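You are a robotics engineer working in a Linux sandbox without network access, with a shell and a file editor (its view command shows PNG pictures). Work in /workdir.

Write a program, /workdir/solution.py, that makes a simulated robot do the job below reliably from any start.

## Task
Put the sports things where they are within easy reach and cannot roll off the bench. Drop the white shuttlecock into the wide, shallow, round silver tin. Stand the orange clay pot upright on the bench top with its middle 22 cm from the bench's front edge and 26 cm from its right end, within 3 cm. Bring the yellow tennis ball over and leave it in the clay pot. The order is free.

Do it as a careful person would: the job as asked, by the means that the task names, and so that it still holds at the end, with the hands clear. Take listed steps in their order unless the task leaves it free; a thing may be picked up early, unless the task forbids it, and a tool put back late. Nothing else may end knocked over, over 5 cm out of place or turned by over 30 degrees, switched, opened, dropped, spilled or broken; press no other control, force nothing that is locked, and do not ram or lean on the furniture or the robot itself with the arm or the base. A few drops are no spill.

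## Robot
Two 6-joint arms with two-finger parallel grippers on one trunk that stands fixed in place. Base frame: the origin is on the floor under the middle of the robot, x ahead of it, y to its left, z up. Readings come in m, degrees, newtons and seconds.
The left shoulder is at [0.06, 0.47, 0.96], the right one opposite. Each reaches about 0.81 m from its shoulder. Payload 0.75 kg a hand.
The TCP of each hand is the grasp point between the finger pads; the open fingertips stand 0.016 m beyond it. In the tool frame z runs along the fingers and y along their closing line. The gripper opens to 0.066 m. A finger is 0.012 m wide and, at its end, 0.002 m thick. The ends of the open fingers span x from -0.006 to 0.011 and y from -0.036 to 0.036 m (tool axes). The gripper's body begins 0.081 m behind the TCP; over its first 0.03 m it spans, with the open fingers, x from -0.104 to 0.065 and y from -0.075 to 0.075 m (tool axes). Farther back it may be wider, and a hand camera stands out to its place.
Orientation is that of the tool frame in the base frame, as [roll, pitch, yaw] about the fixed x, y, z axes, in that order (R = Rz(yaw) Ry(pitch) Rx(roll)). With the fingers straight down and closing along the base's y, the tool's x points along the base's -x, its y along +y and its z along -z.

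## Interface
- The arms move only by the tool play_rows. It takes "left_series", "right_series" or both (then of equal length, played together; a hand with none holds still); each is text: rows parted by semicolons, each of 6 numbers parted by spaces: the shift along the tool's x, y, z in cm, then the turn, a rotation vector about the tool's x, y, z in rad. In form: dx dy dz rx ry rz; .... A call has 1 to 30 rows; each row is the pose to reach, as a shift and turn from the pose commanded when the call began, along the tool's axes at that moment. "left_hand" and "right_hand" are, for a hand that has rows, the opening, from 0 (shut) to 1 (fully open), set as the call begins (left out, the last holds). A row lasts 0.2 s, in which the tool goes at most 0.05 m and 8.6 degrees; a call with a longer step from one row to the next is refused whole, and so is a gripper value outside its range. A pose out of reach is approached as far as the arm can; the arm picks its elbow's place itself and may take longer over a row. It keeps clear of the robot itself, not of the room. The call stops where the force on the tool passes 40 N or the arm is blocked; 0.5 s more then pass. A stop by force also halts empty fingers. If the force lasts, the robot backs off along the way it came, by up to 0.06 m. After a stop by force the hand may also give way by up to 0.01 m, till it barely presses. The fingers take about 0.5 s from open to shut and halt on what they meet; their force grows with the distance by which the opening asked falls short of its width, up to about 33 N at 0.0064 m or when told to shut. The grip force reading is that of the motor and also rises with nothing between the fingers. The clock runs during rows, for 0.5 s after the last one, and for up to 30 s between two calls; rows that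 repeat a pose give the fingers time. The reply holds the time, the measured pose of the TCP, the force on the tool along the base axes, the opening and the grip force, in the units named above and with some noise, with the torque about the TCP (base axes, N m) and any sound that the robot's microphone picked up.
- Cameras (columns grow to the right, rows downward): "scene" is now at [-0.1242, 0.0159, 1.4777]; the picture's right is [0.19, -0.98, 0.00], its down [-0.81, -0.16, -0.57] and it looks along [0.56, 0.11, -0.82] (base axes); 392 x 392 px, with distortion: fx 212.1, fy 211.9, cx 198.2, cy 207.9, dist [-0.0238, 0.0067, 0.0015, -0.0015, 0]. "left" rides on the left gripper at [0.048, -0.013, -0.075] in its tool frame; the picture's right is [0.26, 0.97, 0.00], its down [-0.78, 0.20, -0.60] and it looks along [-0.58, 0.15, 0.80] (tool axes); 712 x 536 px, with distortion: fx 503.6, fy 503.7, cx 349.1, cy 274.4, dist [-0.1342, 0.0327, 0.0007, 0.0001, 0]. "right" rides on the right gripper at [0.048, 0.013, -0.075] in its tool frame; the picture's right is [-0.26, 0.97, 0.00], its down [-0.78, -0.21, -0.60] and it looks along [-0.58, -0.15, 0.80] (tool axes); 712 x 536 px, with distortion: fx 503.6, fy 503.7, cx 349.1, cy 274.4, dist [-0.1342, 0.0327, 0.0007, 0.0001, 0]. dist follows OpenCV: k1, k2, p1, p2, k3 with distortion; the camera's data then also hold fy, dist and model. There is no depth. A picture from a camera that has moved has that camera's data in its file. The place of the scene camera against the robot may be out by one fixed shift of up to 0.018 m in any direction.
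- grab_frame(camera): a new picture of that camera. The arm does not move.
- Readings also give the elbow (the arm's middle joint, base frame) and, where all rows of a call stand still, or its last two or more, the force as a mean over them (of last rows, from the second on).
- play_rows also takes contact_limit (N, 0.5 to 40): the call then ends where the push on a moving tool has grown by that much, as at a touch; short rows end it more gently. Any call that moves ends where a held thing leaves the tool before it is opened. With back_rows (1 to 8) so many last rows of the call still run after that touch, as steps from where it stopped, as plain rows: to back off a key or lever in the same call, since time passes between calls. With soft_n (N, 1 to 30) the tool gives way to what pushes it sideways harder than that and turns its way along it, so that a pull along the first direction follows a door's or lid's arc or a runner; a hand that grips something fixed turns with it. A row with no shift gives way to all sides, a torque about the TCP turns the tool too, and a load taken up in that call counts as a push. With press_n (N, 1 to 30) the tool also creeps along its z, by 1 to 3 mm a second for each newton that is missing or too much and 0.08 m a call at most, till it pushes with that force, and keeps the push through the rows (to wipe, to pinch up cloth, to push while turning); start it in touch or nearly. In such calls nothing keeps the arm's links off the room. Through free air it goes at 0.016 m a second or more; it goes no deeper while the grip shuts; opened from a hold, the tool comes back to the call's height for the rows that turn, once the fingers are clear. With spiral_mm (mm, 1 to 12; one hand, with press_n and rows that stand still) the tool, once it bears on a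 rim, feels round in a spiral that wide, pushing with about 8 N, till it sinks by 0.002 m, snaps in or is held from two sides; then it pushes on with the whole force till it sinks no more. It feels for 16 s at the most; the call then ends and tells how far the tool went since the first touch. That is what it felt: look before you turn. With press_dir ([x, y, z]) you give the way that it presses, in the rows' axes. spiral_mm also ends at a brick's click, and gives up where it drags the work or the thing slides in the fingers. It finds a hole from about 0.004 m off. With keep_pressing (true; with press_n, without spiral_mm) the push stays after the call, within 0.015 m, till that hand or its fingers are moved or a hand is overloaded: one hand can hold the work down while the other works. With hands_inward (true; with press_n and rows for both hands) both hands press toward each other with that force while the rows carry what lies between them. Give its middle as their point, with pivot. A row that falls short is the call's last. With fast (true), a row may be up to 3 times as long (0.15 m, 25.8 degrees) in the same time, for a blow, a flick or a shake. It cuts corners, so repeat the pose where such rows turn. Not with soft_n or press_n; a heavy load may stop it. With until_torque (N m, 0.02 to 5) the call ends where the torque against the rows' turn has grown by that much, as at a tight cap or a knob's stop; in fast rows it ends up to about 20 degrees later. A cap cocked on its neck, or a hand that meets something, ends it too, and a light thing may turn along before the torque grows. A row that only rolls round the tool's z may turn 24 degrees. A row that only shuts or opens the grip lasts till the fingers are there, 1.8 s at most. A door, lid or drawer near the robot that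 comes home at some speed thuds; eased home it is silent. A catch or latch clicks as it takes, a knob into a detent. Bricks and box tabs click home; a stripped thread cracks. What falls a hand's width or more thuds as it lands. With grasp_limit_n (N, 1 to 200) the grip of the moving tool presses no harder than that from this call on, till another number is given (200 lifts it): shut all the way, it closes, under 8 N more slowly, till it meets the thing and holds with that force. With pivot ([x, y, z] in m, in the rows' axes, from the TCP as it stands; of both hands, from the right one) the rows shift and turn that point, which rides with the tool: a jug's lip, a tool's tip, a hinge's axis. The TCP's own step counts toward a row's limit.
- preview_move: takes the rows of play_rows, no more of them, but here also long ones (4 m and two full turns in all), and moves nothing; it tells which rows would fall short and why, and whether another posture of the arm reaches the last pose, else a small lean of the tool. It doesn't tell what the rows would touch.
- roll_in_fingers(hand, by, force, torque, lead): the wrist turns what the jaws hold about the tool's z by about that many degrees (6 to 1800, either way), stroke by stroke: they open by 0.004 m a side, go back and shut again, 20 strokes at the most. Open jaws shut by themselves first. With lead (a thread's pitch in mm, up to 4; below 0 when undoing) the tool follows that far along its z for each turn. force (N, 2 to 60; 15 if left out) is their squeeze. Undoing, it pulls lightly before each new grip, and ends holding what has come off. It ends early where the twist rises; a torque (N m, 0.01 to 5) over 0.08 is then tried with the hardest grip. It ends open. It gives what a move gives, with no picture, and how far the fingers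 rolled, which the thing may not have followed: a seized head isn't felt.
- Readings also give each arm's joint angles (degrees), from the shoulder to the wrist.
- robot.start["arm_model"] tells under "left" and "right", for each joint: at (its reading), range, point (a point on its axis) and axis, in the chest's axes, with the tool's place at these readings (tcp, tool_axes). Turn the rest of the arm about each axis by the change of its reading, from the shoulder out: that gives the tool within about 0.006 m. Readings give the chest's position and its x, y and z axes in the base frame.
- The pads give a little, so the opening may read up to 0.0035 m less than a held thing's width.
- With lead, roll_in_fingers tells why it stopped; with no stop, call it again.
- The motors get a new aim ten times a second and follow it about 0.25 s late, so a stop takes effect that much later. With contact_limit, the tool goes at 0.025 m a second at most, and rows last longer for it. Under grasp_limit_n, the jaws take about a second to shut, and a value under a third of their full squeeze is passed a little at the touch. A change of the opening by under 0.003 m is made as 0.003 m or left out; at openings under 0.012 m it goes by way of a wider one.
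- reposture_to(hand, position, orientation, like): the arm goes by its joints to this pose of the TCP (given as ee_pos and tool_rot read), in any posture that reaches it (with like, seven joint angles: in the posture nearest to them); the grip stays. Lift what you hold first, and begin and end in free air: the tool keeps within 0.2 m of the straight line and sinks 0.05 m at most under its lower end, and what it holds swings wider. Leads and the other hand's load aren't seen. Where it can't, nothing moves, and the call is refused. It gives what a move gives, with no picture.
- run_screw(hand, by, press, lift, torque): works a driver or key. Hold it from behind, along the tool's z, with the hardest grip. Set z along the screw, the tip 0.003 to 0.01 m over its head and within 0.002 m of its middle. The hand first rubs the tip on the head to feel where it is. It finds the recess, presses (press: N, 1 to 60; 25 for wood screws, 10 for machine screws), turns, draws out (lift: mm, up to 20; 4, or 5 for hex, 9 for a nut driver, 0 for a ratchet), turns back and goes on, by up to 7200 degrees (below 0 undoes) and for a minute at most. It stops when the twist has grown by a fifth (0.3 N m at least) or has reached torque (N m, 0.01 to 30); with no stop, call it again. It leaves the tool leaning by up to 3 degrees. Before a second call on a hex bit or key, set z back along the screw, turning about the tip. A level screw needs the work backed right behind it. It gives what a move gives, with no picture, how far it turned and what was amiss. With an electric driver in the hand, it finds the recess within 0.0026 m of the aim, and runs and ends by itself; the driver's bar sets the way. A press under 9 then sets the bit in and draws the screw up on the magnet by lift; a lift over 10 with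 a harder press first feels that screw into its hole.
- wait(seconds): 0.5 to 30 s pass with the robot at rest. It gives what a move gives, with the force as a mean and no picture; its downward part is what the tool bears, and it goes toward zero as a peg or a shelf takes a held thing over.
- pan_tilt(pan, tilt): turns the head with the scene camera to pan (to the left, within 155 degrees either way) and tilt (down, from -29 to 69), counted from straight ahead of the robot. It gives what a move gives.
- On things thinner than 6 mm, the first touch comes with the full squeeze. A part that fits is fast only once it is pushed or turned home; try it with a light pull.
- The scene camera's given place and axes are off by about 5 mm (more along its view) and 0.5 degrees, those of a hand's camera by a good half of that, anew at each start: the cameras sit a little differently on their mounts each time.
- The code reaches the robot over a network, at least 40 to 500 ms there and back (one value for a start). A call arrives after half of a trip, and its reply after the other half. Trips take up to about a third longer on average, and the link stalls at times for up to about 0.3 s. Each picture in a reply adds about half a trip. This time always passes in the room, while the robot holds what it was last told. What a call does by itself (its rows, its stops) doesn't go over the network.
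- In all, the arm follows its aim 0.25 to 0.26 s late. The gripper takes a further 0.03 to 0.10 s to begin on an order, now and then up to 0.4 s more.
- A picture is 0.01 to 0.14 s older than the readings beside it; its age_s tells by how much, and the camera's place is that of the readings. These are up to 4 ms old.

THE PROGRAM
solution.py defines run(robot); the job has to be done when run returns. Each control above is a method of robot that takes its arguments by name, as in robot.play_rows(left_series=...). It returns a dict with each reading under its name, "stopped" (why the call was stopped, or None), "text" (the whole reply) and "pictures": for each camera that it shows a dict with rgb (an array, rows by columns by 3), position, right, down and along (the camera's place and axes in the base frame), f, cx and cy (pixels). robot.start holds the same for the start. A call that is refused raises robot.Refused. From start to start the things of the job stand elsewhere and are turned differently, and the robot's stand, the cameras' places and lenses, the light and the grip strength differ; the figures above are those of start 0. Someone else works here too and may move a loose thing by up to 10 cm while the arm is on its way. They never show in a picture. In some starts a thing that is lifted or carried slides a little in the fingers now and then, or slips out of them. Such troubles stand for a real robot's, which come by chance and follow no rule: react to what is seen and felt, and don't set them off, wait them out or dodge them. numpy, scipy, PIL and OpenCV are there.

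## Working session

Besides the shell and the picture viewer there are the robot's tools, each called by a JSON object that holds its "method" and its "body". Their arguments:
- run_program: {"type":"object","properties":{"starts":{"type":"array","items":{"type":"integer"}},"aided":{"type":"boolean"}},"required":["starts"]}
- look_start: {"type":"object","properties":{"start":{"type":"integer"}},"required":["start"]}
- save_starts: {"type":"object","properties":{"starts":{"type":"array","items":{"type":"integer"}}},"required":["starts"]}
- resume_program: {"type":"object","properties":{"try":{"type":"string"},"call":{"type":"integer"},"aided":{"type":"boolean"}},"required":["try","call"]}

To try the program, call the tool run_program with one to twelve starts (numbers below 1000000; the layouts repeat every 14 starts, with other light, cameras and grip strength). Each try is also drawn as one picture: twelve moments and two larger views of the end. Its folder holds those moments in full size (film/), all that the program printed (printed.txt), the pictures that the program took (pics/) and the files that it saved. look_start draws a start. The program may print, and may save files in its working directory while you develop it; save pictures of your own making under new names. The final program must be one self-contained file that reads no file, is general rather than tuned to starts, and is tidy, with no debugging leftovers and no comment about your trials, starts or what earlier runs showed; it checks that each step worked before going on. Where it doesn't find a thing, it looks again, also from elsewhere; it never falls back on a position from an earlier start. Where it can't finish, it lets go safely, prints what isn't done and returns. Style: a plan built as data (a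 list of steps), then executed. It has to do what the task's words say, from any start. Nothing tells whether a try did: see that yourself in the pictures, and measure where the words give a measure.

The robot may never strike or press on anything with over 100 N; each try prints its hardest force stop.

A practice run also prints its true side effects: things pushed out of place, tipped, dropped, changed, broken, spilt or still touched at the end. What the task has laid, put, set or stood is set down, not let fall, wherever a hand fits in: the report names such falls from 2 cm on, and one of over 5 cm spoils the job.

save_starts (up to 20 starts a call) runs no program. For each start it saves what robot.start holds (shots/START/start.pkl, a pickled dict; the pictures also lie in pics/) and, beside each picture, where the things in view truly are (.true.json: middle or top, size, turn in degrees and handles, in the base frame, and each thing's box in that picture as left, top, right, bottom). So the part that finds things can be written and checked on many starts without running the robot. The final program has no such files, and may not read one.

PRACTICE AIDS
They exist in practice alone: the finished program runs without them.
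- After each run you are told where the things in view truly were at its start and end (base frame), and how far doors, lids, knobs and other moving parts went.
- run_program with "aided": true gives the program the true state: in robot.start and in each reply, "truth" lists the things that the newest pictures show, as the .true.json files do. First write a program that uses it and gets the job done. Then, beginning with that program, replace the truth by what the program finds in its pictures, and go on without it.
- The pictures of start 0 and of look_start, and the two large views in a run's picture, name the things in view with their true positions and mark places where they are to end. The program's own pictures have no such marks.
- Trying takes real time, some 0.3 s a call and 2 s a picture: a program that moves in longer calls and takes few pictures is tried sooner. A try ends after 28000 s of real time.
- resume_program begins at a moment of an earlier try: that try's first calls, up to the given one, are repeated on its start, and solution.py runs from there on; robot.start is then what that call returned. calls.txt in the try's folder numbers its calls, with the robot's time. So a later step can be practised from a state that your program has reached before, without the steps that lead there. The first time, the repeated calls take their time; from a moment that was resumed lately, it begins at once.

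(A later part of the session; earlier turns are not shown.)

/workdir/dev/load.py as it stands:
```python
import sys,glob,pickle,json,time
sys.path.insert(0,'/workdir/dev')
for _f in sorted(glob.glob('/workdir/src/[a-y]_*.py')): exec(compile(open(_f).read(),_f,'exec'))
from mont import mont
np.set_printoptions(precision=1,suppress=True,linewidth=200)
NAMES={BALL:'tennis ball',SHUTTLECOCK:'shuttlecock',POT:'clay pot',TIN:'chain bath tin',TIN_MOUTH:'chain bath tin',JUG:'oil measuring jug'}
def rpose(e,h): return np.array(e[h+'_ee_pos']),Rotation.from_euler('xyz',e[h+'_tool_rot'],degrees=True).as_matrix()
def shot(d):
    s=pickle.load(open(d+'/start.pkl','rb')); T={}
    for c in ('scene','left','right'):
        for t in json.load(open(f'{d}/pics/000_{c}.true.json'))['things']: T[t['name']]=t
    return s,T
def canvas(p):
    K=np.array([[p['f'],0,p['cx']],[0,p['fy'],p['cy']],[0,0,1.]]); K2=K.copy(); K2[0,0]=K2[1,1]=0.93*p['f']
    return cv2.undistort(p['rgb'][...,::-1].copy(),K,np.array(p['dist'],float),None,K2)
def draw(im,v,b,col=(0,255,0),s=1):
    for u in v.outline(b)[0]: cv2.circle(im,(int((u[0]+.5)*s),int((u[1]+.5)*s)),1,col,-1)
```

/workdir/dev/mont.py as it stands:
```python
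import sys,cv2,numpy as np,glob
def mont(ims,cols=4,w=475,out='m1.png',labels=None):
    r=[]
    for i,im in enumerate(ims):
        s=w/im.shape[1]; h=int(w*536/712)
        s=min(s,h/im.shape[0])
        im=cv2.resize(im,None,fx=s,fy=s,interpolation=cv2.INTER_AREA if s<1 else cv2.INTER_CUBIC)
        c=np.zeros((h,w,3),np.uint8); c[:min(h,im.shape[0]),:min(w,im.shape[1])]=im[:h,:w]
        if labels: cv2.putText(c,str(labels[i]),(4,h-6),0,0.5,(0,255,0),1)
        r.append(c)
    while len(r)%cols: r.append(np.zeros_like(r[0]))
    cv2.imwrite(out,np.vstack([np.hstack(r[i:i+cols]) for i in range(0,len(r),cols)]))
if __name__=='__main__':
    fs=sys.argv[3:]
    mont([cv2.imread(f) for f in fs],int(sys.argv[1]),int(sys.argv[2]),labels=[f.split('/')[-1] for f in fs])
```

```bash
cd /workdir && echo 1010; sed -n '40,215p' runs/010_start1010/trace.txt | grep -v -E "^(left_|right_|t: |$)" | cut -c1-190
```

```text
1010
  #12 t38 l n16 d [ 239.2  171.5 -236.2] p [ 216.9  551.8 1148.8] F [-6.4, -5.1, -12.5] w 0.066 0.0 s426 
  PIC 3 scene
    search jug [560.6 -42.5] 0.59
    fit jug   sup 1.00 view 1.00 at [553.6 -42.2 925. ] chg [-7.   0.3  0. ] lean [0. 0.] err [13.6  6.8  0. ]
    search tin's mouth [552.6 137.5] 0.76
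    fit tin's mouth   sup 0.79 view 1.00 at [553.4 139.4 890. ] chg [0.8 1.9 0. ] lean [0. 0.] err [4.4 9.4 0. ]
    search clay pot [ 568.6 -258.5] 0.68
    fit clay pot   sup 1.00 view 1.00 at [ 564.2 -254.   907.5] chg [-4.4  4.5  0. ] lean [0. 0.] err [11.2  3.   0.5]
    inside white 0.02
    search shuttlecock [340.6 137.5] 0.75
    fit shuttlecock   sup 1.00 view 1.00 at [336.3 135.6 902. ] chg [-4.3 -2.   0. ] lean [0. 0.] err [-1.7  7.6  0. ]
    inside yellow 0.00
    search tennis ball [344.6  61.5] 0.76
    fit tennis ball   sup 1.00 view 1.00 at [343.1  62.6 893. ] chg [-1.5  1.1  0. ] lean [0. 0.] err [2.1 6.6 0. ]
    mark [ 413.8 -139. ] bias [0. 0. 0.]
> attempt shuttlecock into the tin
> pick_up
> approach
  #13 t44 l n15 d [ -47.1 -259.4  124.7] p [ 267.9  292.5 1038.7] F [1.0, 0.7, 8.4] w 0.066 0.0 s314 
  PIC 4 left
    search shuttlecock [328.3 131.6] 0.46
    fit shuttlecock   sup 0.96 view 1.00 at [329.  140.6 903.1] chg [-7.4  5.   1.1] lean [-0.7  0.8] err [-9.  12.6  1.1]
    fit shuttlecock   sup 0.96 view 1.00 at [329.  140.6 903.1] chg [0.7 9.  1.1] lean [-0.7  0.8] err [-9.  12.6  1.1]
    choice left tilt 30 yaw -65 0
  #14 t49 l n12 d [-88.   -9.2 122.2] p [314.  166.3 969.9] F [-9.2, 11.1, -2.9] w 0.066 0.0 s356 
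  #15 t50 l n2 d [-5.7  2.9 -3.9] p [317.4 163.4 974.9] F [-9.9, 6.8, -3.8] w 0.066 0.0 s359 
  PIC 5 left
    fit shuttlecock   sup 1.00 view 0.60 at [335.2 138.2 903. ] chg [ 6.2 -2.4 -0.1] lean [-0.  -0.5] err [-2.8 10.2  1. ]
  #16 t54 l n12 d [-3.9  5.9 46. ] p [335.1 143.2 938.8] F [-10.0, 10.7, -0.6] w 0.066 0.0 s365 
  #17 t57 l n6 d [0. 0. 0.] p [336.6 140.8 940.1] F [2.0, -2.0, 1.1] w 0.0 0.0 s365 stopped in row 1 (left hand): the held thing left the tool; the commanded pose is now the measured one
      TRUTH shuttlecock [0.345, 0.114, 0.902] tilt 0
PRINT Setback: the left hand was stopped: stopped in row 1 (left hand): the held thing left the tool; the commanded pose is now the measured one
> let_go tilt 31
  #18 t60 l n6 d [0. 0. 0.] p [335.4 141.5 940. ] F [-2.8, 2.6, -2.2] w 0.066 0.1 s365 
  #19 t63 l n10 d [-10.5   0.1 -38.6] p [329.4 152.3 966.7] F [-0.6, 0.1, -9.4] w 0.066 0.1 s372 
  #20 t64 l n4 d [-7.4  0.8 -9.5] p [331.4 151.3 978.9] F [0.0, 1.4, -9.6] w 0.066 0.1 s375 
  #21 t66 l n6 d [ -1.3  -0.4 -60.4] p [ 318.1  177.1 1032.1] F [-0.9, -1.6, -9.1] w 0.066 0.0 s382 
  #22 t68 l n6 d [0. 0. 0.] p [ 318.3  177.  1033.2] F [1.0, -2.1, -8.8] w 0.066 0.2 s382 
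> survey
  #23 t73 l n16 d [ 266.8   67.1 -294.5] p [ 215.4  551.3 1147.7] F [-5.9, -5.5, -11.8] w 0.066 0.0 s425 
  PIC 6 scene
    search jug [560.6 -42.5] 0.59
    fit jug   sup 1.00 view 1.00 at [553.6 -42.1 925. ] chg [-7.   0.4  0. ] lean [0. 0.] err [13.6  6.9  0. ]
    search tin's mouth [552.6 137.5] 0.77
    fit tin's mouth   sup 0.79 view 1.00 at [553.5 139.5 890. ] chg [0.9 1.9 0. ] lean [0. 0.] err [4.5 9.5 0. ]
    search clay pot [ 568.6 -258.5] 0.68
    fit clay pot   sup 1.00 view 1.00 at [ 564.2 -254.2  907.5] chg [-4.4  4.3  0. ] lean [0. 0.] err [11.2  2.8  0.5]
    inside white 0.02
    search shuttlecock [344.6 121.5] 0.75
    fit shuttlecock   sup 1.00 view 1.00 at [345.2 122.3 902. ] chg [0.6 0.8 0. ] lean [0. 0.] err [0.2 8.3 0. ]
    inside yellow 0.00
    search tennis ball [344.6  61.5] 0.76
    fit tennis ball   sup 1.00 view 1.00 at [344.1  62.2 893. ] chg [-0.5  0.7  0. ] lean [0. 0.] err [3.1 6.2 0. ]
    mark [ 413.8 -139. ] bias [-1.1  2.7  0. ]
> attempt shuttlecock into the tin
> pick_up
> approach
  #24 t80 l n20 d [-142.3 -254.9  125.9] p [ 359.5  298.9 1032.8] F [-11.7, 4.9, -4.1] w 0.066 0.1 s403 
  PIC 7 left
    search shuttlecock [340.1 113. ] 0.34
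    fit shuttlecock   sup 1.00 view 1.00 at [346.  128.4 904.6] chg [1.9 3.4 2.6] lean [-0.9  1.6] err [ 1.  14.4  2.6]
    fit shuttlecock   sup 1.00 view 1.00 at [346.  128.5 904.6] chg [ 5.9 15.5  2.6] lean [-0.9  1.6] err [ 1.  14.5  2.6]
    choice left tilt 30 yaw -96 0
  #25 t85 l n13 d [-99.2   2.7 118.7] p [348.9 153.4 978.6] F [-11.7, 10.2, -2.8] w 0.066 0.0 s416 
  PIC 8 left
    fit shuttlecock   sup 1.00 view 0.59 at [345.9 122.4 906.1] chg [-0.1 -6.   1.4] lean [ 1.4 -0.1] err [0.9 8.4 4.1]
  #26 t89 l n12 d [-4.2  0.1 47. ] p [349.7 124.9 943.6] F [-1.4, 3.3, 3.9] w 0.066 0.0 s417 
  #27 t90 l n3 d [ 2.8 -3.6  2.5] p [348.3 125.6 939.2] F [6.2, -2.2, 6.3] w 0.066 0.0 s413 
  #28 t94 l n6 d [0. 0. 0.] p [347.  125.1 938.7] F [3.6, -2.2, 6.5] w 0.0245 15.3 s413 
  #29 t97 l n8 d [-14.   -0.  -24.2] p [344.1 127.3 942.6] F [2.3, -1.2, 1.4] w 0.0 0.0 s416 stopped in row 5 (left hand): the held thing left the tool; the commanded pose is now the measure
      TRUTH shuttlecock [0.343, 0.101, 0.902] tilt 0
      TRUTH tennis ball [0.344, -0.006, 0.893] tilt 103
PRINT Setback: the shuttlecock slipped out of the fingers
> let_go tilt 29
  #30 t100 l n6 d [0. 0. 0.] p [344.4 127.4 942.3] F [5.0, -2.4, 2.1] w 0.0656 0.0 s416 
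  #31 t102 l n10 d [-10.1  -0.4 -38.7] p [343.2 137.9 968.5] F [-2.1, -0.7, -10.0] w 0.0656 0.3 s426 
  #32 t104 l n4 d [ -6.2   1.9 -11. ] p [344.8 137.8 980.6] F [2.3, -1.9, -7.7] w 0.0656 0.1 s427 
  #33 t106 l n6 d [ -1.9   0.9 -60.9] p [ 349.4  165.8 1033.9] F [-0.4, -0.4, -9.7] w 0.0656 0.1 s442 
  #34 t108 l n6 d [0. 0. 0.] p [ 349.8  165.8 1035. ] F [-1.0, -1.2, -9.6] w 0.0656 0.1 s442 
> survey
  #35 t113 l n20 d [ 265.9 -167.6 -280.9] p [ 214.9  551.  1151.3] F [-5.1, -6.2, -11.4] w 0.0656 0.0 s428 
  PIC 9 scene
    search jug [560.6 -42.5] 0.59
    fit jug   sup 1.00 view 1.00 at [553.3 -41.8 925. ] chg [-7.3  0.7  0. ] lean [0. 0.] err [13.3  7.2  0. ]
    search tin's mouth [552.6 137.5] 0.77
    fit tin's mouth   sup 0.79 view 1.00 at [553.4 139.5 890. ] chg [0.8 1.9 0. ] lean [0. 0.] err [4.4 9.5 0. ]
    search clay pot [ 568.6 -258.5] 0.69
    fit clay pot   sup 1.00 view 1.00 at [ 564.4 -254.2  907.5] chg [-4.3  4.2  0. ] lean [0. 0.] err [11.4  2.8  0.5]
    inside white 0.02
    search shuttlecock [344.6 109.5] 0.76
    fit shuttlecock   sup 0.99 view 1.00 at [343.3 108.4 902. ] chg [-1.4 -1.2  0. ] lean [0. 0.] err [0.3 7.4 0. ]
    inside yellow 0.00
    search tennis ball [348.6  -2.5] 0.76
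    fit tennis ball   sup 1.00 view 1.00 at [347.1  -0.3 893. ] chg [-1.5  2.1  0. ] lean [0. 0.] err [3.1 5.7 0. ]
    mark [ 413.8 -139. ] bias [0.7 0.1 0. ]
> attempt shuttlecock into the tin
> pick_up
> approach
  #36 t120 l n14 d [ -21.3 -306.7  127.7] p [ 241.5  244.  1035. ] F [0.9, 1.4, 7.7] w 0.0656 0.0 s312 
  PIC 10 left
    search shuttlecock [339.9 112.4] 0.57
    fit shuttlecock   sup 0.98 view 1.00 at [339.6 115.5 902.6] chg [-4.3  7.1  0.6] lean [ 0.6 -0.9] err [-3.4 14.5  0.6]
    fit shuttlecock   sup 0.98 view 1.00 at [339.5 115.7 902.3] chg [-0.4  3.2  0.3] lean [ 0.5 -1. ] err [-3.5 14.7  0.3]
    choice left tilt 30 yaw -52 0
  #37 t124 l n12 d [-87.1  -3.6 119.2] p [320.8 140.3 969.6] F [-9.7, 10.8, -2.1] w 0.0656 0.0 s373 
  #38 t125 l n2 d [-6.9 -0.5 -3. ] p [324.1 136.7 974.7] F [-6.7, 9.9, -1.8] w 0.0656 0.1 s377 
  PIC 11 left
    fit shuttlecock   sup 1.00 view 0.58 at [343.  109.7 902.2] chg [ 3.4 -5.9 -0.4] lean [ 0.4 -0.3] err [0.  8.7 0.2]
  #39 t129 l n12 d [-6.  -1.8 47.9] p [340.2 111.3 937.2] F [-7.3, 10.2, 0.1] w 0.0656 0.2 s385 
  #40 t133 l n6 d [0. 0. 0.] p [340.6 109.6 937.1] F [-5.4, 10.2, -0.2] w 0.0255 12.4 s387 
      TRUTH shuttlecock [0.341, 0.099, 0.902] tilt 0
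  #41 t136 l n8 d [-14.   -0.1 -24.2] p [340.4 110.  949.5] F [-0.5, 0.5, -9.6] w 0.0255 12.4 s398 
      TRUTH shuttlecock [0.34, 0.101, 0.914] tilt 2
  #42 t138 l n5 d [ -7.8  -0.1 -13.5] p [340.5 109.1 967.9] F [4.6, -7.3, -4.4] w 0.0255 12.8 s398 
      TRUTH shuttlecock [0.341, 0.099, 0.933] tilt 1
  PIC 12 left
    fit shuttlecock held  sup 1.00 view 0.40 at [341.  107.4 933.9] chg [-2.1 -1.5  0.9] lean [-0.7 -0.6] err [-0.   9.4  0.9]
> put_into
  #43 t140 l n6 d [-28.9  -0.3 -48.9] p [ 339.9  109.5 1022.9] F [-0.5, -1.0, -10.7] w 0.0255 12.5 s425 
      TRUTH shuttlecock [0.341, 0.099, 0.988] tilt 1
  #44 t143 l n6 d [-25.7  52.3  14.3] p [ 396.4  120.1 1038.2] F [-11.7, 11.4, -7.0] w 0.0255 12.5 s454 
      TRUTH shuttlecock [0.399, 0.11, 1.003] tilt 2
  #45 t145 l n6 d [-26.7  48.9  22.2] p [ 456.3  126.9 1034.1] F [-15.0, 11.8, -6.8] w 0.0255 12.3 s487 
      TRUTH shuttlecock [0.459, 0.118, 0.999] tilt 1
  #46 t147 l n6 d [-29.4  46.5  24.1] p [ 516.9  136.4 1029.4] F [-18.9, 12.5, -7.6] w 0.0255 12.7 s524 
      TRUTH shuttlecock [0.52, 0.129, 0.994] tilt 0
  #47 t148 l n4 d [-19.4  25.7  16.6] p [ 550.3  140.9 1023.8] F [-20.8, 12.9, -7.7] w 0.0255 12.8 s544 
      TRUTH shuttlecock [0.554, 0.134, 0.989] tilt 0
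  #48 t150 l n2 d [-1.5  2.  -0.1] p [ 552.9  143.1 1025.3] F [-20.4, 12.6, -7.4] w 0.0255 12.5 s547 
      TRUTH shuttlecock [0.556, 0.136, 0.99] tilt 0
  PIC 13 scene
    search tin's mouth [556.6 141.5] 0.89
    fit tin's mouth   sup 0.97 view 0.72 at [551.4 139.8 890. ] chg [-5.2 -1.7  0. ] lean [0. 0.] err [2.4 9.8 0. ]
  #49 t152 l n4 d [ 5.7 -1.2 10.5] p [ 555.5  141.6 1018.7] F [4.9, -3.9, 7.3] w 0.0255 12.0 s544 
      TRUTH shuttlecock [0.559, 0.134, 0.983] tilt 1
  #50 t154 l n4 d [ 8.4 -1.4  9. ] p [ 553.4  143.2 1002. ] F [0.5, 0.0, 3.2] w 0.0255 12.6 s537 
      TRUTH shuttlecock [0.557, 0.137, 0.967] tilt 1
  #51 t156 l n4 d [ 6.  -1.7 10.4] p [552.6 141.9 994.7] F [5.5, -1.1, 6.6] w 0.0255 12.4 s533 
      TRUTH shuttlecock [0.556, 0.135, 0.959] tilt 0
  #52 t157 l n4 d [ 6.1 -0.1 10.3] p [550.8 139.5 982.2] F [3.0, -3.6, 7.0] w 0.0255 12.8 s529 
      TRUTH shuttlecock [0.554, 0.132, 0.947] tilt 0
  #53 t159 l n4 d [ 6.   3.  10.4] p [552.3 141.6 970.4] F [3.7, -3.7, 7.2] w 0.0255 12.1 s525 
      TRUTH shuttlecock [0.556, 0.134, 0.935] tilt 0
  #54 t161 l n4 d [ 6.1  0.3 10.4] p [552.9 142.4 958.4] F [3.5, -3.4, 6.2] w 0.0255 12.9 s520 
      TRUTH shuttlecock [0.556, 0.135, 0.923] tilt 0
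  #55 t162 l n4 d [ 6.1 -0.7 10.3] p [553.  142.5 947.1] F [3.6, -3.4, 6.5] w 0.0255 12.7 s518 
      TRUTH shuttlecock [0.556, 0.135, 0.912] tilt 0
  #56 t164 l n2 d [ 1.3 -0.8  2. ] p [552.8 142.6 945.3] F [3.5, -3.1, 6.3] w 0.0255 12.3 s517 
> let_go tilt 30
  #57 t166 l n6 d [0. 0. 0.] p [553.  142.5 944.9] F [6.1, -4.2, 1.4] w 0.0495 0.1 s517 
      TRUTH shuttlecock [0.556, 0.136, 0.906] tilt 0
```

```bash
cd /workdir && echo 1004; sed -n '18,175p' runs/010_start1004/trace.txt | grep -v -E "^(left_|right_|t: |$)" | cut -c1-190
```

```text
1004
> attempt shuttlecock into the tin
> pick_up
> approach
  #4 t14 l n11 d [  25.1 -197.8  117.3] p [ 194.8  352.9 1033.8] F [7.2, -1.8, 6.8] w 0.0659 0.0 s273 
  PIC 1 left
    search shuttlecock [293.1 274.5] 0.41
    fit shuttlecock   sup 0.97 view 1.00 at [303.5 265.1 901.9] chg [ 6.4  6.6 -0.1] lean [ 3.2 -1.6] err [ 7.5  7.1 -0.1]
    fit shuttlecock   sup 0.97 view 1.00 at [303.4 265.1 901.7] chg [10.3 -9.3 -0.3] lean [ 3.2 -1.6] err [ 7.4  7.1 -0.3]
    choice left tilt 25 yaw -42 0
  #5 t17 l n11 d [-82.8   7.1 100.5] p [283.3 281.9 975.6] F [-9.5, 5.6, -2.3] w 0.0659 0.1 s288 
  PIC 2 left
    fit shuttlecock   sup 1.00 view 0.64 at [302.5 257.  900.4] chg [-1.  -8.  -1.4] lean [0.2 0.2] err [ 6.5 -1.  -1.6]
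  #6 t21 l n12 d [-8.1 -5.9 48.6] p [304.4 256.4 940.9] F [2.0, 1.0, 7.4] w 0.0659 0.0 s286 
  #7 t22 l n3 d [ 7.4 -0.7  3.3] p [300.7 258.2 934.8] F [2.2, 1.5, 5.9] w 0.0659 0.0 s282 
  #8 t26 l n6 d [0. 0. 0.] p [300.  258.4 933.8] F [1.3, -0.1, 5.0] w 0.0277 13.0 s282 
  #9 t28 l n8 d [-11.9   0.  -25.4] p [297.1 260.9 949. ] F [1.9, -1.6, -10.2] w 0.0265 13.4 s294 
      TRUTH shuttlecock [0.292, 0.26, 0.915] tilt 2
  #10 t30 l n4 d [ -8.5   0.1 -10.3] p [300.  258.9 961.6] F [2.4, -0.8, -8.4] w 0.0265 13.5 s298 
      TRUTH shuttlecock [0.295, 0.257, 0.928] tilt 2
  PIC 3 left
    fit shuttlecock held  sup 1.00 view 0.43 at [300.1 256.9 927.3] chg [-2.4 -0.8 -0.9] lean [-3.3  0.7] err [ 5.1 -0.1 -0.7]
> put_into
  #11 t32 l n6 d [-26.5   0.4 -57.1] p [ 299.8  258.7 1024.4] F [2.7, 0.9, -9.2] w 0.0265 13.3 s340 
      TRUTH shuttlecock [0.294, 0.255, 0.991] tilt 3
  #12 t34 l n6 d [-48.4  27.   22.8] p [ 355.2  244.  1033.3] F [-10.0, 6.0, -6.2] w 0.0265 13.4 s380 
      TRUTH shuttlecock [0.351, 0.241, 1.0] tilt 4
  #13 t36 l n6 d [-48.1  24.5  26.2] p [ 414.5  226.8 1031.8] F [-12.7, 6.8, -6.9] w 0.0265 13.8 s425 
      TRUTH shuttlecock [0.411, 0.225, 0.999] tilt 4
  #14 t38 l n6 d [-48.7  22.7  26.8] p [ 472.2  211.8 1030. ] F [-14.2, 9.1, -5.9] w 0.0238 12.7 s472 
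      TRUTH shuttlecock [0.469, 0.21, 0.991] tilt 4
  #15 t40 l n6 d [-49.4  19.8  27.7] p [ 510.4  202.6 1026.6] F [-5.7, 3.5, -4.2] w 0.0 18.0 s505 stopped in row 4 (left hand): the held thing left the tool; the commanded pose is now the me
      TRUTH shuttlecock [0.305, 0.168, 0.878] tilt 105
PRINT Setback: the shuttlecock slipped out of the fingers
> let_go tilt 25
  #16 t42 l n6 d [0. 0. 0.] p [ 511.2  202.3 1027. ] F [0.1, 0.2, 0.0] w 0.0659 0.1 s505 
  #17 t45 l n10 d [ -8.7   0.  -39. ] p [ 505.2  205.8 1051.4] F [-0.1, -0.5, -8.0] w 0.0659 0.1 s516 
  #18 t47 l n5 d [ -4.3   0.2 -14.1] p [ 503.4  206.5 1064.4] F [0.5, -1.2, -8.9] w 0.0659 0.0 s518 
  #19 t49 l n6 d [ -1.6   0.4 -61.9] p [ 482.4  220.5 1124.4] F [4.7, -1.9, -4.4] w 0.0659 0.0 s531 
  #20 t50 l n6 d [0. 0. 0.] p [ 482.2  220.5 1125.3] F [4.7, -4.0, -3.1] w 0.0659 0.1 s531 
> survey
  #21 t55 l n17 d [ 345.5  143.9 -194.5] p [ 217.7  554.9 1149.7] F [7.4, 2.4, 2.2] w 0.0659 0.0 s428 
  PIC 4 scene
    search jug [584.8  25.4] 0.61
    fit jug   sup 0.97 view 1.00 at [582.2  25.8 925. ] chg [-2.6  0.4  0. ] lean [0. 0.] err [13.2 -4.2  0. ]
    search tin's mouth [556.8 185.4] 0.76
    fit tin's mouth   sup 0.89 view 1.00 at [556.1 187.2 890. ] chg [-0.7  1.8  0. ] lean [0. 0.] err [ 7.1 -2.8  0. ]
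    search clay pot [ 632.8 -202.6] 0.67
    fit clay pot   sup 1.00 view 1.00 at [ 625.3 -199.8  907.5] chg [-7.5  2.8  0. ] lean [0. 0.] err [ 7.3 -8.8  0.5]
    inside white 0.01
    search shuttlecock [316.8 165.4] 0.55
    fit shuttlecock   sup 0.62 view 1.00 at [322.8 172.2 902. ] chg [6.  6.8 0. ] lean [0. 0.] err [17.8  4.2 24. ]
    fit shuttlecock  LYING sup 0.69 view 1.00 at [346.2 171.  880.9] chg [29.4  5.6  0. ] lean [0. 0.] err [41.2  3.   2.9]
    fit shuttlecock  LYING sup 0.66 view 1.00 at [333.9 188.  880.9] chg [17.1 22.6  0. ] lean [0. 0.] err [28.9 20.   2.9]
    fit shuttlecock  LYING sup 0.72 view 1.00 at [345.2 200.3 880.9] chg [28.4 34.9  0. ] lean [0. 0.] err [40.2 32.3  2.9]
    fit shuttlecock  LYING sup 1.00 view 1.00 at [309.4 167.2 880.9] chg [-7.4  1.8  0. ] lean [0. 0.] err [ 4.4 -0.8  2.9]
    fit shuttlecock  LYING sup 1.00 view 1.00 at [309.4 167.2 880.9] chg [-7.4  1.8  0. ] lean [0. 0.] err [ 4.4 -0.8  2.9]
    fit shuttlecock  LYING sup 0.68 view 1.00 at [325.4 160.6 880.9] chg [ 8.6 -4.8  0. ] lean [0. 0.] err [20.4 -7.4  2.9]
    inside yellow 0.00
    search tennis ball [360.8 113.4] 0.76
    fit tennis ball   sup 1.00 view 1.00 at [362.  114.7 893. ] chg [1.2 1.3 0. ] lean [0. 0.] err [ 4.  -2.3  0. ]
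    mark [411.8 -46.6] bias [ 5.4 -1.4 -0. ]
> attempt shuttlecock into the tin
> pick_up
> approach
  #22 t63 l n19 d [  56.4 -447.6  128.3] p [ 162.6  105.  1028.8] F [-0.2, 16.2, -6.1] w 0.0659 0.1 s472 
  PIC 5 left
    search shuttlecock [330.8 165.8] 0.57
    fit shuttlecock  LYING sup 1.00 view 1.00 at [316.1 160.3 886.6] chg [ 1.3 -5.4  5.7] lean [ 0.2 -2.2] err [11.1 -7.7  8.6]
    fit shuttlecock  LYING sup 1.00 view 1.00 at [316.3 160.  886.3] chg [-14.5  -5.8   5.4] lean [ 0.3 -2.2] err [11.3 -8.   8.3]
    choice left tilt 25 yaw 22 0
  #23 t67 l n13 d [-58.9  -9.3 140.8] p [271.4 137.8 932.5] F [0.2, -2.3, 6.9] w 0.0659 0.1 s416 
  #24 t68 l n2 d [0.7 3.3 4.8] p [271.8 141.4 927.4] F [-0.4, -2.2, 6.2] w 0.0659 0.0 s412 
  PIC 6 left
    fit shuttlecock  LYING sup 1.00 view 1.00 at [317.4 165.5 884.7] chg [ 1.2  5.2 -1.8] lean [-0.4  0.5] err [12.4 -2.5  6.7]
  #25 t72 l n12 d [-1.8  5.1 47.5] p [290.1 155.  885.2] F [-0.3, -3.5, 6.5] w 0.0659 0.1 s394 
  #26 t75 l n6 d [0. 0. 0.] p [290.6 155.7 883.7] F [0.2, -2.0, 6.2] w 0.0257 13.0 s392 
  #27 t77 l n8 d [-11.9   0.  -25.4] p [289.5 159.1 895.7] F [-0.4, -0.4, -10.9] w 0.0257 13.5 s399 
      TRUTH shuttlecock [0.305, 0.171, 0.89] tilt 105
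  #28 t79 l n5 d [ -6.6  -2.9 -14.7] p [290.1 156.3 913.2] F [2.3, -4.5, -6.9] w 0.0257 13.9 s401 
      TRUTH shuttlecock [0.306, 0.168, 0.908] tilt 105
  PIC 7 left
    fit shuttlecock held LYING sup 0.98 view 0.37 at [317.3 166.4 913.7] chg [ 0.4  0.3 -0.5] lean [-0.  -0.3] err [11.3 -1.6  5.7]
> put_into
  #29 t82 l n6 d [-54.   22.7  12.8] p [332.5 194.6 927.1] F [7.3, -13.9, -1.3] w 0.025 13.4 s379 
      TRUTH shuttlecock [0.352, 0.202, 0.924] tilt 106
  #30 t84 l n6 d [-49.4  32.2  10.9] p [373.4 236.6 937.5] F [7.9, -10.5, -2.1] w 0.0222 12.6 s366 
      TRUTH shuttlecock [0.4, 0.24, 0.937] tilt 106
  #31 t86 l n6 d [-43.7  40.2   8.5] p [412.2 279.9 942.9] F [1.2, -2.0, -7.2] w 0.0222 12.9 s366 
      TRUTH shuttlecock [0.441, 0.278, 0.945] tilt 107
  #32 t89 l n7 d [-49.2  56.    2.2] p [465.  329.8 973.5] F [-12.7, 3.7, -3.8] w 0.0203 12.4 s389 
      TRUTH shuttlecock [0.498, 0.323, 0.982] tilt 112
  #33 t90 l n2 d [ 5.8 -0.1 11.6] p [465.5 330.4 961. ] F [-8.9, 4.2, -1.9] w 0.0203 12.4 s389 
      TRUTH shuttlecock [0.499, 0.323, 0.968] tilt 110
  #34 t92 l n6 d [-42.6 -39.5  15.1] p [494.6 279.7 964.7] F [-14.1, 7.2, -4.2] w 0.0203 11.7 s432 
      TRUTH shuttlecock [0.527, 0.27, 0.972] tilt 110
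  #35 t94 l n6 d [-45.2 -36.3  15.4] p [525.3 227.2 969.2] F [-14.4, 7.0, -2.4] w 0.0203 12.7 s479 
      TRUTH shuttlecock [0.557, 0.215, 0.976] tilt 110
  #36 t95 l n4 d [-23.6 -17.4   7.5] p [539.5 201.3 972.3] F [-16.7, 10.1, -4.5] w 0.0203 12.5 s505 
      TRUTH shuttlecock [0.57, 0.187, 0.979] tilt 109
  PIC 8 scene
    search tin's mouth [556.8 189.4] 0.91
    fit tin's mouth   sup 0.99 view 0.58 at [551.9 187.6 890. ] chg [-4.9 -1.8  0. ] lean [0. 0.] err [ 2.9 -2.4  0. ]
  #37 t97 l n4 d [ 4.8 -0.8 11. ] p [541.6 197.9 965.3] F [2.2, -1.7, 7.0] w 0.0203 13.0 s503 
      TRUTH shuttlecock [0.572, 0.184, 0.973] tilt 110
  #38 t98 l n4 d [8.2 1.2 9.4] p [539.2 200.7 953.7] F [4.2, -0.5, 6.3] w 0.0203 12.3 s496 
      TRUTH shuttlecock [0.57, 0.188, 0.961] tilt 110
  #39 t100 l n4 d [ 5.  -0.1 10.9] p [537.6 198.7 941.8] F [1.7, -3.1, 6.8] w 0.0203 12.4 s493 
      TRUTH shuttlecock [0.569, 0.186, 0.949] tilt 110
  #40 t101 l n4 d [ 4.6  2.5 11.1] p [539.7 201.2 929.7] F [3.1, -0.8, 5.8] w 0.0203 11.8 s490 
      TRUTH shuttlecock [0.571, 0.189, 0.937] tilt 110
  #41 t103 l n4 d [ 5.1 -0.8 10.9] p [540.1 201.1 917.4] F [3.3, -1.6, 7.1] w 0.0203 13.7 s485 
      TRUTH shuttlecock [0.57, 0.19, 0.929] tilt 119
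  #42 t105 l n4 d [ 5.5 -0.9 10.7] p [539.3 200.5 905.8] F [3.1, -1.1, 6.5] w 0.0199 12.9 s482 
      TRUTH shuttlecock [0.568, 0.19, 0.922] tilt 128
  #43 t106 l n4 d [ 5.1  0.1 10.9] p [539.5 200.  894.9] F [4.3, -2.3, 9.7] w 0.0199 12.6 s479 
      TRUTH shuttlecock [0.567, 0.191, 0.914] tilt 136
  #44 t107 l n2 d [1.5 0.4 2.2] p [539.6 199.9 894.8] F [2.2, -1.2, 9.9] w 0.0199 12.5 s479 
> let_go tilt 25
  #45 t109 l n6 d [0. 0. 0.] p [539.7 199.6 894.3] F [0.9, -2.1, 8.4] w 0.0437 0.1 s479 
      TRUTH shuttlecock [0.55, 0.201, 0.887] tilt 109
      TRUTH chain bath tin [0.547, 0.196, 0.896] tilt 5
  #46 t112 l n10 d [ -8.8   0.  -39. ] p [527.4 206.7 902.7] F [0.3, -0.3, -8.5] w 0.0441 0.0 s479 
      TRUTH shuttlecock [0.545, 0.205, 0.882] tilt 105
      TRUTH chain bath tin [0.542, 0.203, 0.89] tilt 0
  #47 t114 l n8 d [-16.5  -0.1 -26.4] p [531.3 204.3 932.7] F [1.1, -1.8, -8.3] w 0.0441 0.2 s482 
  #48 t116 l n6 d [ -1.9   0.1 -60.7] p [513.4 214.6 993.7] F [12.3, -7.8, -2.3] w 0.0441 0.1 s482 
  #49 t118 l n6 d [0. 0. 0.] p [512.4 215.3 995.5] F [14.7, -9.2, 2.3] w 0.0659 0.0 s481 
> survey
  #50 t123 l n19 d [ 306.9  147.9 -324.6] p [ 216.5  555.  1147.3] F [0.7, -1.0, -8.9] w 0.0659 0.0 s426 
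  PIC 9 scene
    search jug [584.8  25.4] 0.62
    fit jug   sup 0.98 view 1.00 at [582.  26. 925.] chg [-2.8  0.6  0. ] lean [0. 0.] err [13. -4.  0.]
    search tin's mouth [248.8 657.4] 0.67
    fit tin's mouth   sup 0.84 view 0.58 at [244.  646.1 890. ] chg [ -4.8 -11.3   0. ] lean [0. 0.] err [-298.   443.1    0. ]
    search clay pot [ 632.8 -202.6] 0.68
    fit clay pot   sup 1.00 view 1.00 at [ 625.8 -199.9  907.5] chg [-7.   2.7  0. ] lean [0. 0.] err [ 7.8 -8.9  0.5]
    inside white 0.00
    search shuttlecock [584.8 205.4] 0.52
    fit shuttlecock   sup 0.36 view 1.00 at [582.2 184.9 902. ] chg [ -2.6 -20.5   0. ] lean [0. 0.] err [ 37.2 -20.1  20. ]
    fit shuttlecock  LYING sup 0.60 view 1.00 at [572.2 175.6 880.9] chg [-12.6 -29.8   0. ] lean [0. 0.] err [ 27.2 -29.4  -1.1]
    fit shuttlecock  LYING sup 0.59 view 1.00 at [582.7 172.7 880.9] chg [ -2.1 -32.7   0. ] lean [0. 0.] err [ 37.7 -32.3  -1.1]
    fit shuttlecock  LYING sup 0.58 view 1.00 at [593.1 172.1 880.9] chg [  8.3 -33.3   0. ] lean [0. 0.] err [ 48.1 -32.9  -1.1]
    fit shuttlecock  LYING sup 0.60 view 1.00 at [548.2 226.1 880.9] chg [-36.6  20.7   0. ] lean [0. 0.] err [ 3.2 21.1 -1.1]
    inside yellow 0.00
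    search tennis ball [360.8 113.4] 0.77
    fit tennis ball   sup 1.00 view 1.00 at [362.3 115.3 893. ] chg [1.5 1.9 0. ] lean [0. 0.] err [ 4.3 -1.7  0. ]
```

```bash
cd /workdir && sed -n '175,260p' runs/010_start1004/trace.txt | grep -v -E "^(left_|right_|t: |$)" | grep -v LYING | cut -c1-190 | head -60; cat dev/show.py; python3 dev/show.py 1004 3 600 4 8 9 10 11 12
```

```text
    fit tennis ball   sup 1.00 view 1.00 at [362.3 115.3 893. ] chg [1.5 1.9 0. ] lean [0. 0.] err [ 4.3 -1.7  0. ]
  PIC 10 scene
    search jug [588.8  25.4] 0.62
    fit jug   sup 1.00 view 1.00 at [586.   26.3 925. ] chg [-2.8  0.9  0. ] lean [0. 0.] err [17.  -3.7  0. ]
    search tin's mouth [552.8 201.4] 0.65
    fit tin's mouth   sup 0.88 view 1.00 at [551.8 201.6 890. ] chg [-1.   0.2  0. ] lean [0. 0.] err [ 9.8 -1.4  0. ]
    search clay pot [ 636.8 -202.6] 0.66
    fit clay pot   sup 1.00 view 1.00 at [ 627.7 -199.6  907.5] chg [-9.1  3.   0. ] lean [0. 0.] err [ 9.7 -8.6  0.5]
    inside white 0.33
    search shuttlecock [ 680.8 -310.6] 0.36
    inside yellow 0.00
    search tennis ball [364.8 117.4] 0.76
    fit tennis ball   sup 1.00 view 1.00 at [364.2 115.9 893. ] chg [-0.6 -1.5  0. ] lean [0. 0.] err [ 6.2 -1.1  0. ]
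    mark [411.8 -46.6] bias [ 8.  -1.7  0. ]
> attempt clay pot onto its mark
> pick_up
> approach
  #52 t133 r n12 d [-249.9   60.6  101.8] p [ 467.9 -339.6 1043.9] F [-8.1, -0.8, -1.0] w 0.0659 0.1 s411 
  PIC 11 right
    search clay pot [ 625.9 -185.6] 0.62
    fit clay pot   sup 0.95 view 1.00 at [ 618.5 -199.7  910.4] chg [-15.4   1.8   2.9] lean [3.  0.7] err [ 0.5 -8.7  3.4]
    fit clay pot   sup 0.95 view 1.00 at [ 618.2 -199.7  909.7] chg [ -7.7 -14.2   2.2] lean [3.  0.5] err [ 0.2 -8.7  2.7]
    choice right tilt 35 yaw 40 1
  #53 t138 r n15 d [-121.9   59.8  129.5] p [ 564.7 -184.6 1007.6] F [-14.5, -7.2, -2.5] w 0.0659 0.0 s513 
  PIC 12 right
    fit clay pot   sup 1.00 view 0.52 at [ 617.1 -197.9  907.6] chg [-1.4  1.8 -2.8] lean [-0.4  0.3] err [-0.9 -6.9  0.6]
  #54 t140 r n9 d [ 2.   5.7 33.3] p [ 573.4 -169.9  978. ] F [-14.6, -8.6, -1.5] w 0.0659 0.1 s516 
  PIC 13 right
    fit clay pot   sup 0.97 view 0.27 at [ 616.7 -199.   908. ] chg [-0.4 -1.1  0.5] lean [0.4 0.2] err [-1.3 -8.   1. ]
  #55 t143 r n6 d [-1.2 -0.7 18.8] p [ 582.6 -162.4  963.6] F [-16.2, -9.4, -1.1] w 0.0659 0.1 s521 
  #56 t145 r n6 d [0. 0. 0.] p [ 583.1 -161.4  963.6] F [-11.3, -7.4, 0.3] w 0.0055 22.9 s522 
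  #57 t147 r n8 d [-16.1   0.  -22.9] p [ 582.8 -161.4  976.1] F [-10.7, -6.1, -8.1] w 0.0055 23.0 s530 
      TRUTH clay pot [0.617, -0.191, 0.92] tilt 1
  #58 t149 r n5 d [ -8.8  -0.1 -12.8] p [ 584.2 -159.9  983.9] F [3.0, 2.0, -5.6] w 0.0055 23.0 s534 
      TRUTH clay pot [0.619, -0.189, 0.927] tilt 1
  PIC 14 right
    fit clay pot held  sup 1.00 view 0.12 at [ 616.8 -196.   928.9] chg [0.  1.9 0.9] lean [ 0.4 -0.9] err [-2.2 -7.   0.9]
> put_down
  #59 t151 r n6 d [ 13.5  57.5 -10.7] p [ 535.5 -127.5  979.9] F [20.0, 13.3, -1.9] w 0.0047 23.0 s510 
      TRUTH clay pot [0.572, -0.155, 0.924] tilt 2
  #60 t153 r n6 d [ 10.6  58.  -11.1] p [485.  -94.4 984.2] F [18.6, 14.5, -1.1] w 0.0047 22.9 s493 
      TRUTH clay pot [0.524, -0.12, 0.929] tilt 2
  #61 t155 r n6 d [ 8.2 58.6 -9.8] p [434.5 -61.8 987.4] F [13.8, 14.2, -3.1] w 0.0047 22.3 s481 
      TRUTH clay pot [0.474, -0.085, 0.933] tilt 2
  #62 t157 r n8 d [  8.6  84.7 -11.9] p [362.2 -15.3 990.7] F [9.6, 13.5, -5.8] w 0.0047 22.8 s473 
      TRUTH clay pot [0.404, -0.034, 0.937] tilt 2
  PIC 15 right
    fit clay pot held  sup 1.00 view 0.13 at [401.9 -45.6 937.4] chg [-1.   0.9  1.4] lean [-0.7 -0.2] err [ -2.1 -11.6   0.4]
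  #63 t159 r n4 d [ 6.5  0.1 10.1] p [360.3 -14.2 985.7] F [6.1, 13.2, 0.9] w 0.0047 23.1 s469 
      TRUTH clay pot [0.401, -0.032, 0.931] tilt 2
  #64 t160 r n4 d [ 6.4 -2.2 10.2] p [362.6 -15.6 983.8] F [0.1, 1.4, -0.5] w 0.0047 22.9 s467 
      TRUTH clay pot [0.404, -0.033, 0.929] tilt 2
  #65 t162 r n4 d [ 6.7  0.3 10. ] p [364.6 -16.2 978.9] F [0.0, -1.2, 2.5] w 0.0047 23.2 s467 
      TRUTH clay pot [0.405, -0.034, 0.924] tilt 2
  #66 t163 r n4 d [7.3 2.3 9.5] p [362.7 -14.9 966.1] F [-0.9, -3.7, 0.3] w 0.0047 23.5 s465 
      TRUTH clay pot [0.403, -0.033, 0.911] tilt 1
  #67 t164 r n2 d [1.5 0.1 2. ] p [362.6 -15.  964.9] F [1.6, 0.0, 5.5] w 0.0047 22.5 s464 
> let_go tilt 35
  #68 t166 r n6 d [0. 0. 0.] p [362.7 -14.6 964.6] F [0.4, 1.6, 4.0] w 0.0289 0.2 s464 
      TRUTH clay pot [0.404, -0.034, 0.907] tilt 0
exec(open('/workdir/dev/load.py').read())
run=sorted(glob.glob(f'/workdir/runs/*_start{sys.argv[1]}'))[-1]
log,fits=pickle.load(open(run+'/log.pkl','rb'))
idx=[int(a) for a in sys.argv[4:]] or [i for i,e in enumerate(log) if e[1]!='scene']
ims=[]
for i in idx:
    im=canvas(log[i][2]); s=1
    if log[i][1]=='scene': s=3; im=cv2.resize(im,None,fx=3,fy=3,interpolation=cv2.INTER_CUBIC)
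    F=[f for f in fits if f[0]==i]; seen=set()
    for _,n,px,good in F:
        if not good and n in seen: continue
        seen.add(n)
        for u in px: cv2.circle(im,(int((u[0]+.5)*s),int((u[1]+.5)*s)),1 if s==3 else 2,(0,255,0) if good else (255,0,255),-1)
    if s==3: im=im[330:780,300:900]
    ims.append(im)
mont(ims,int(sys.argv[2]),int(sys.argv[3]),out='/workdir/m1.png',labels=idx)
```

View /workdir/m1.png

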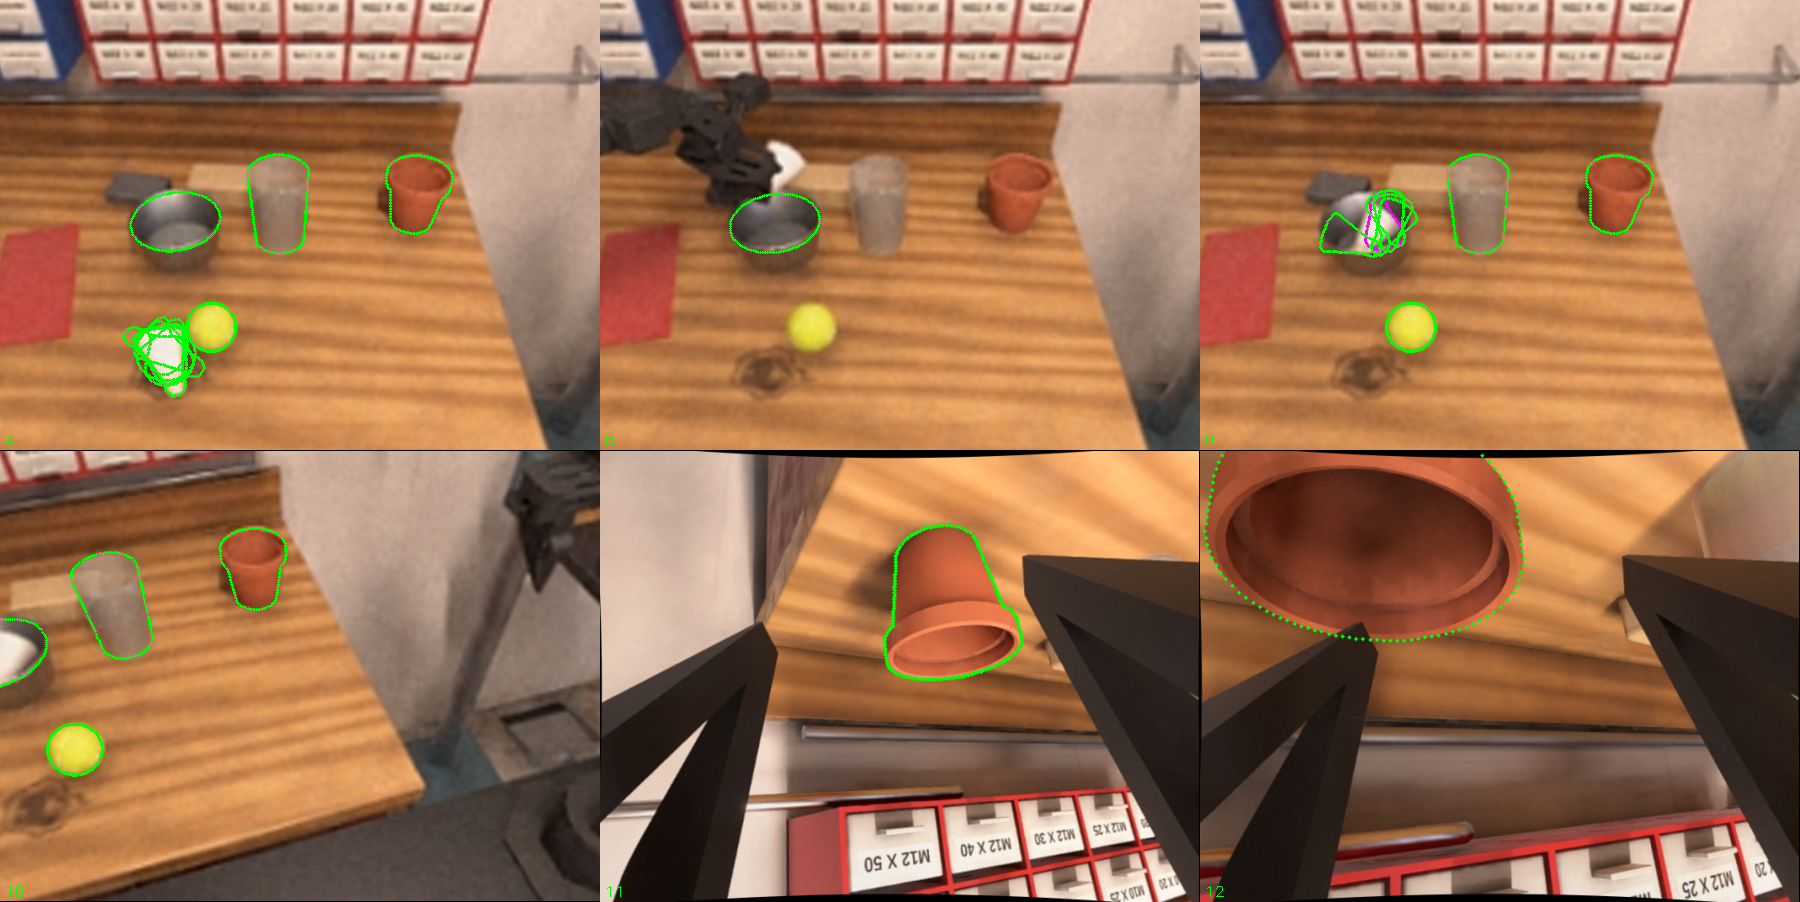

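```bash
cd /workdir && cat > dev/t10.py <<'E'
exec(open('/workdir/dev/load.py').read())
log,fits=pickle.load(open('runs/010_start1004/log.pkl','rb'))
im=canvas(log[9][2]); im=cv2.resize(im,None,fx=3,fy=3,interpolation=cv2.INTER_CUBIC)
for i,n,px,good in fits:
    if i==9 and 'tin' in n:
        for u in px: cv2.circle(im,(int((u[0]+.5)*3),int((u[1]+.5)*3)),1,(0,255,0),-1)
cv2.imwrite('m2.png',im[100:1000])
E
python3 dev/t10.py; python3 dev/show.py 1010 3 600 4 5 7 8 11 12
```

```text
(no output)
```

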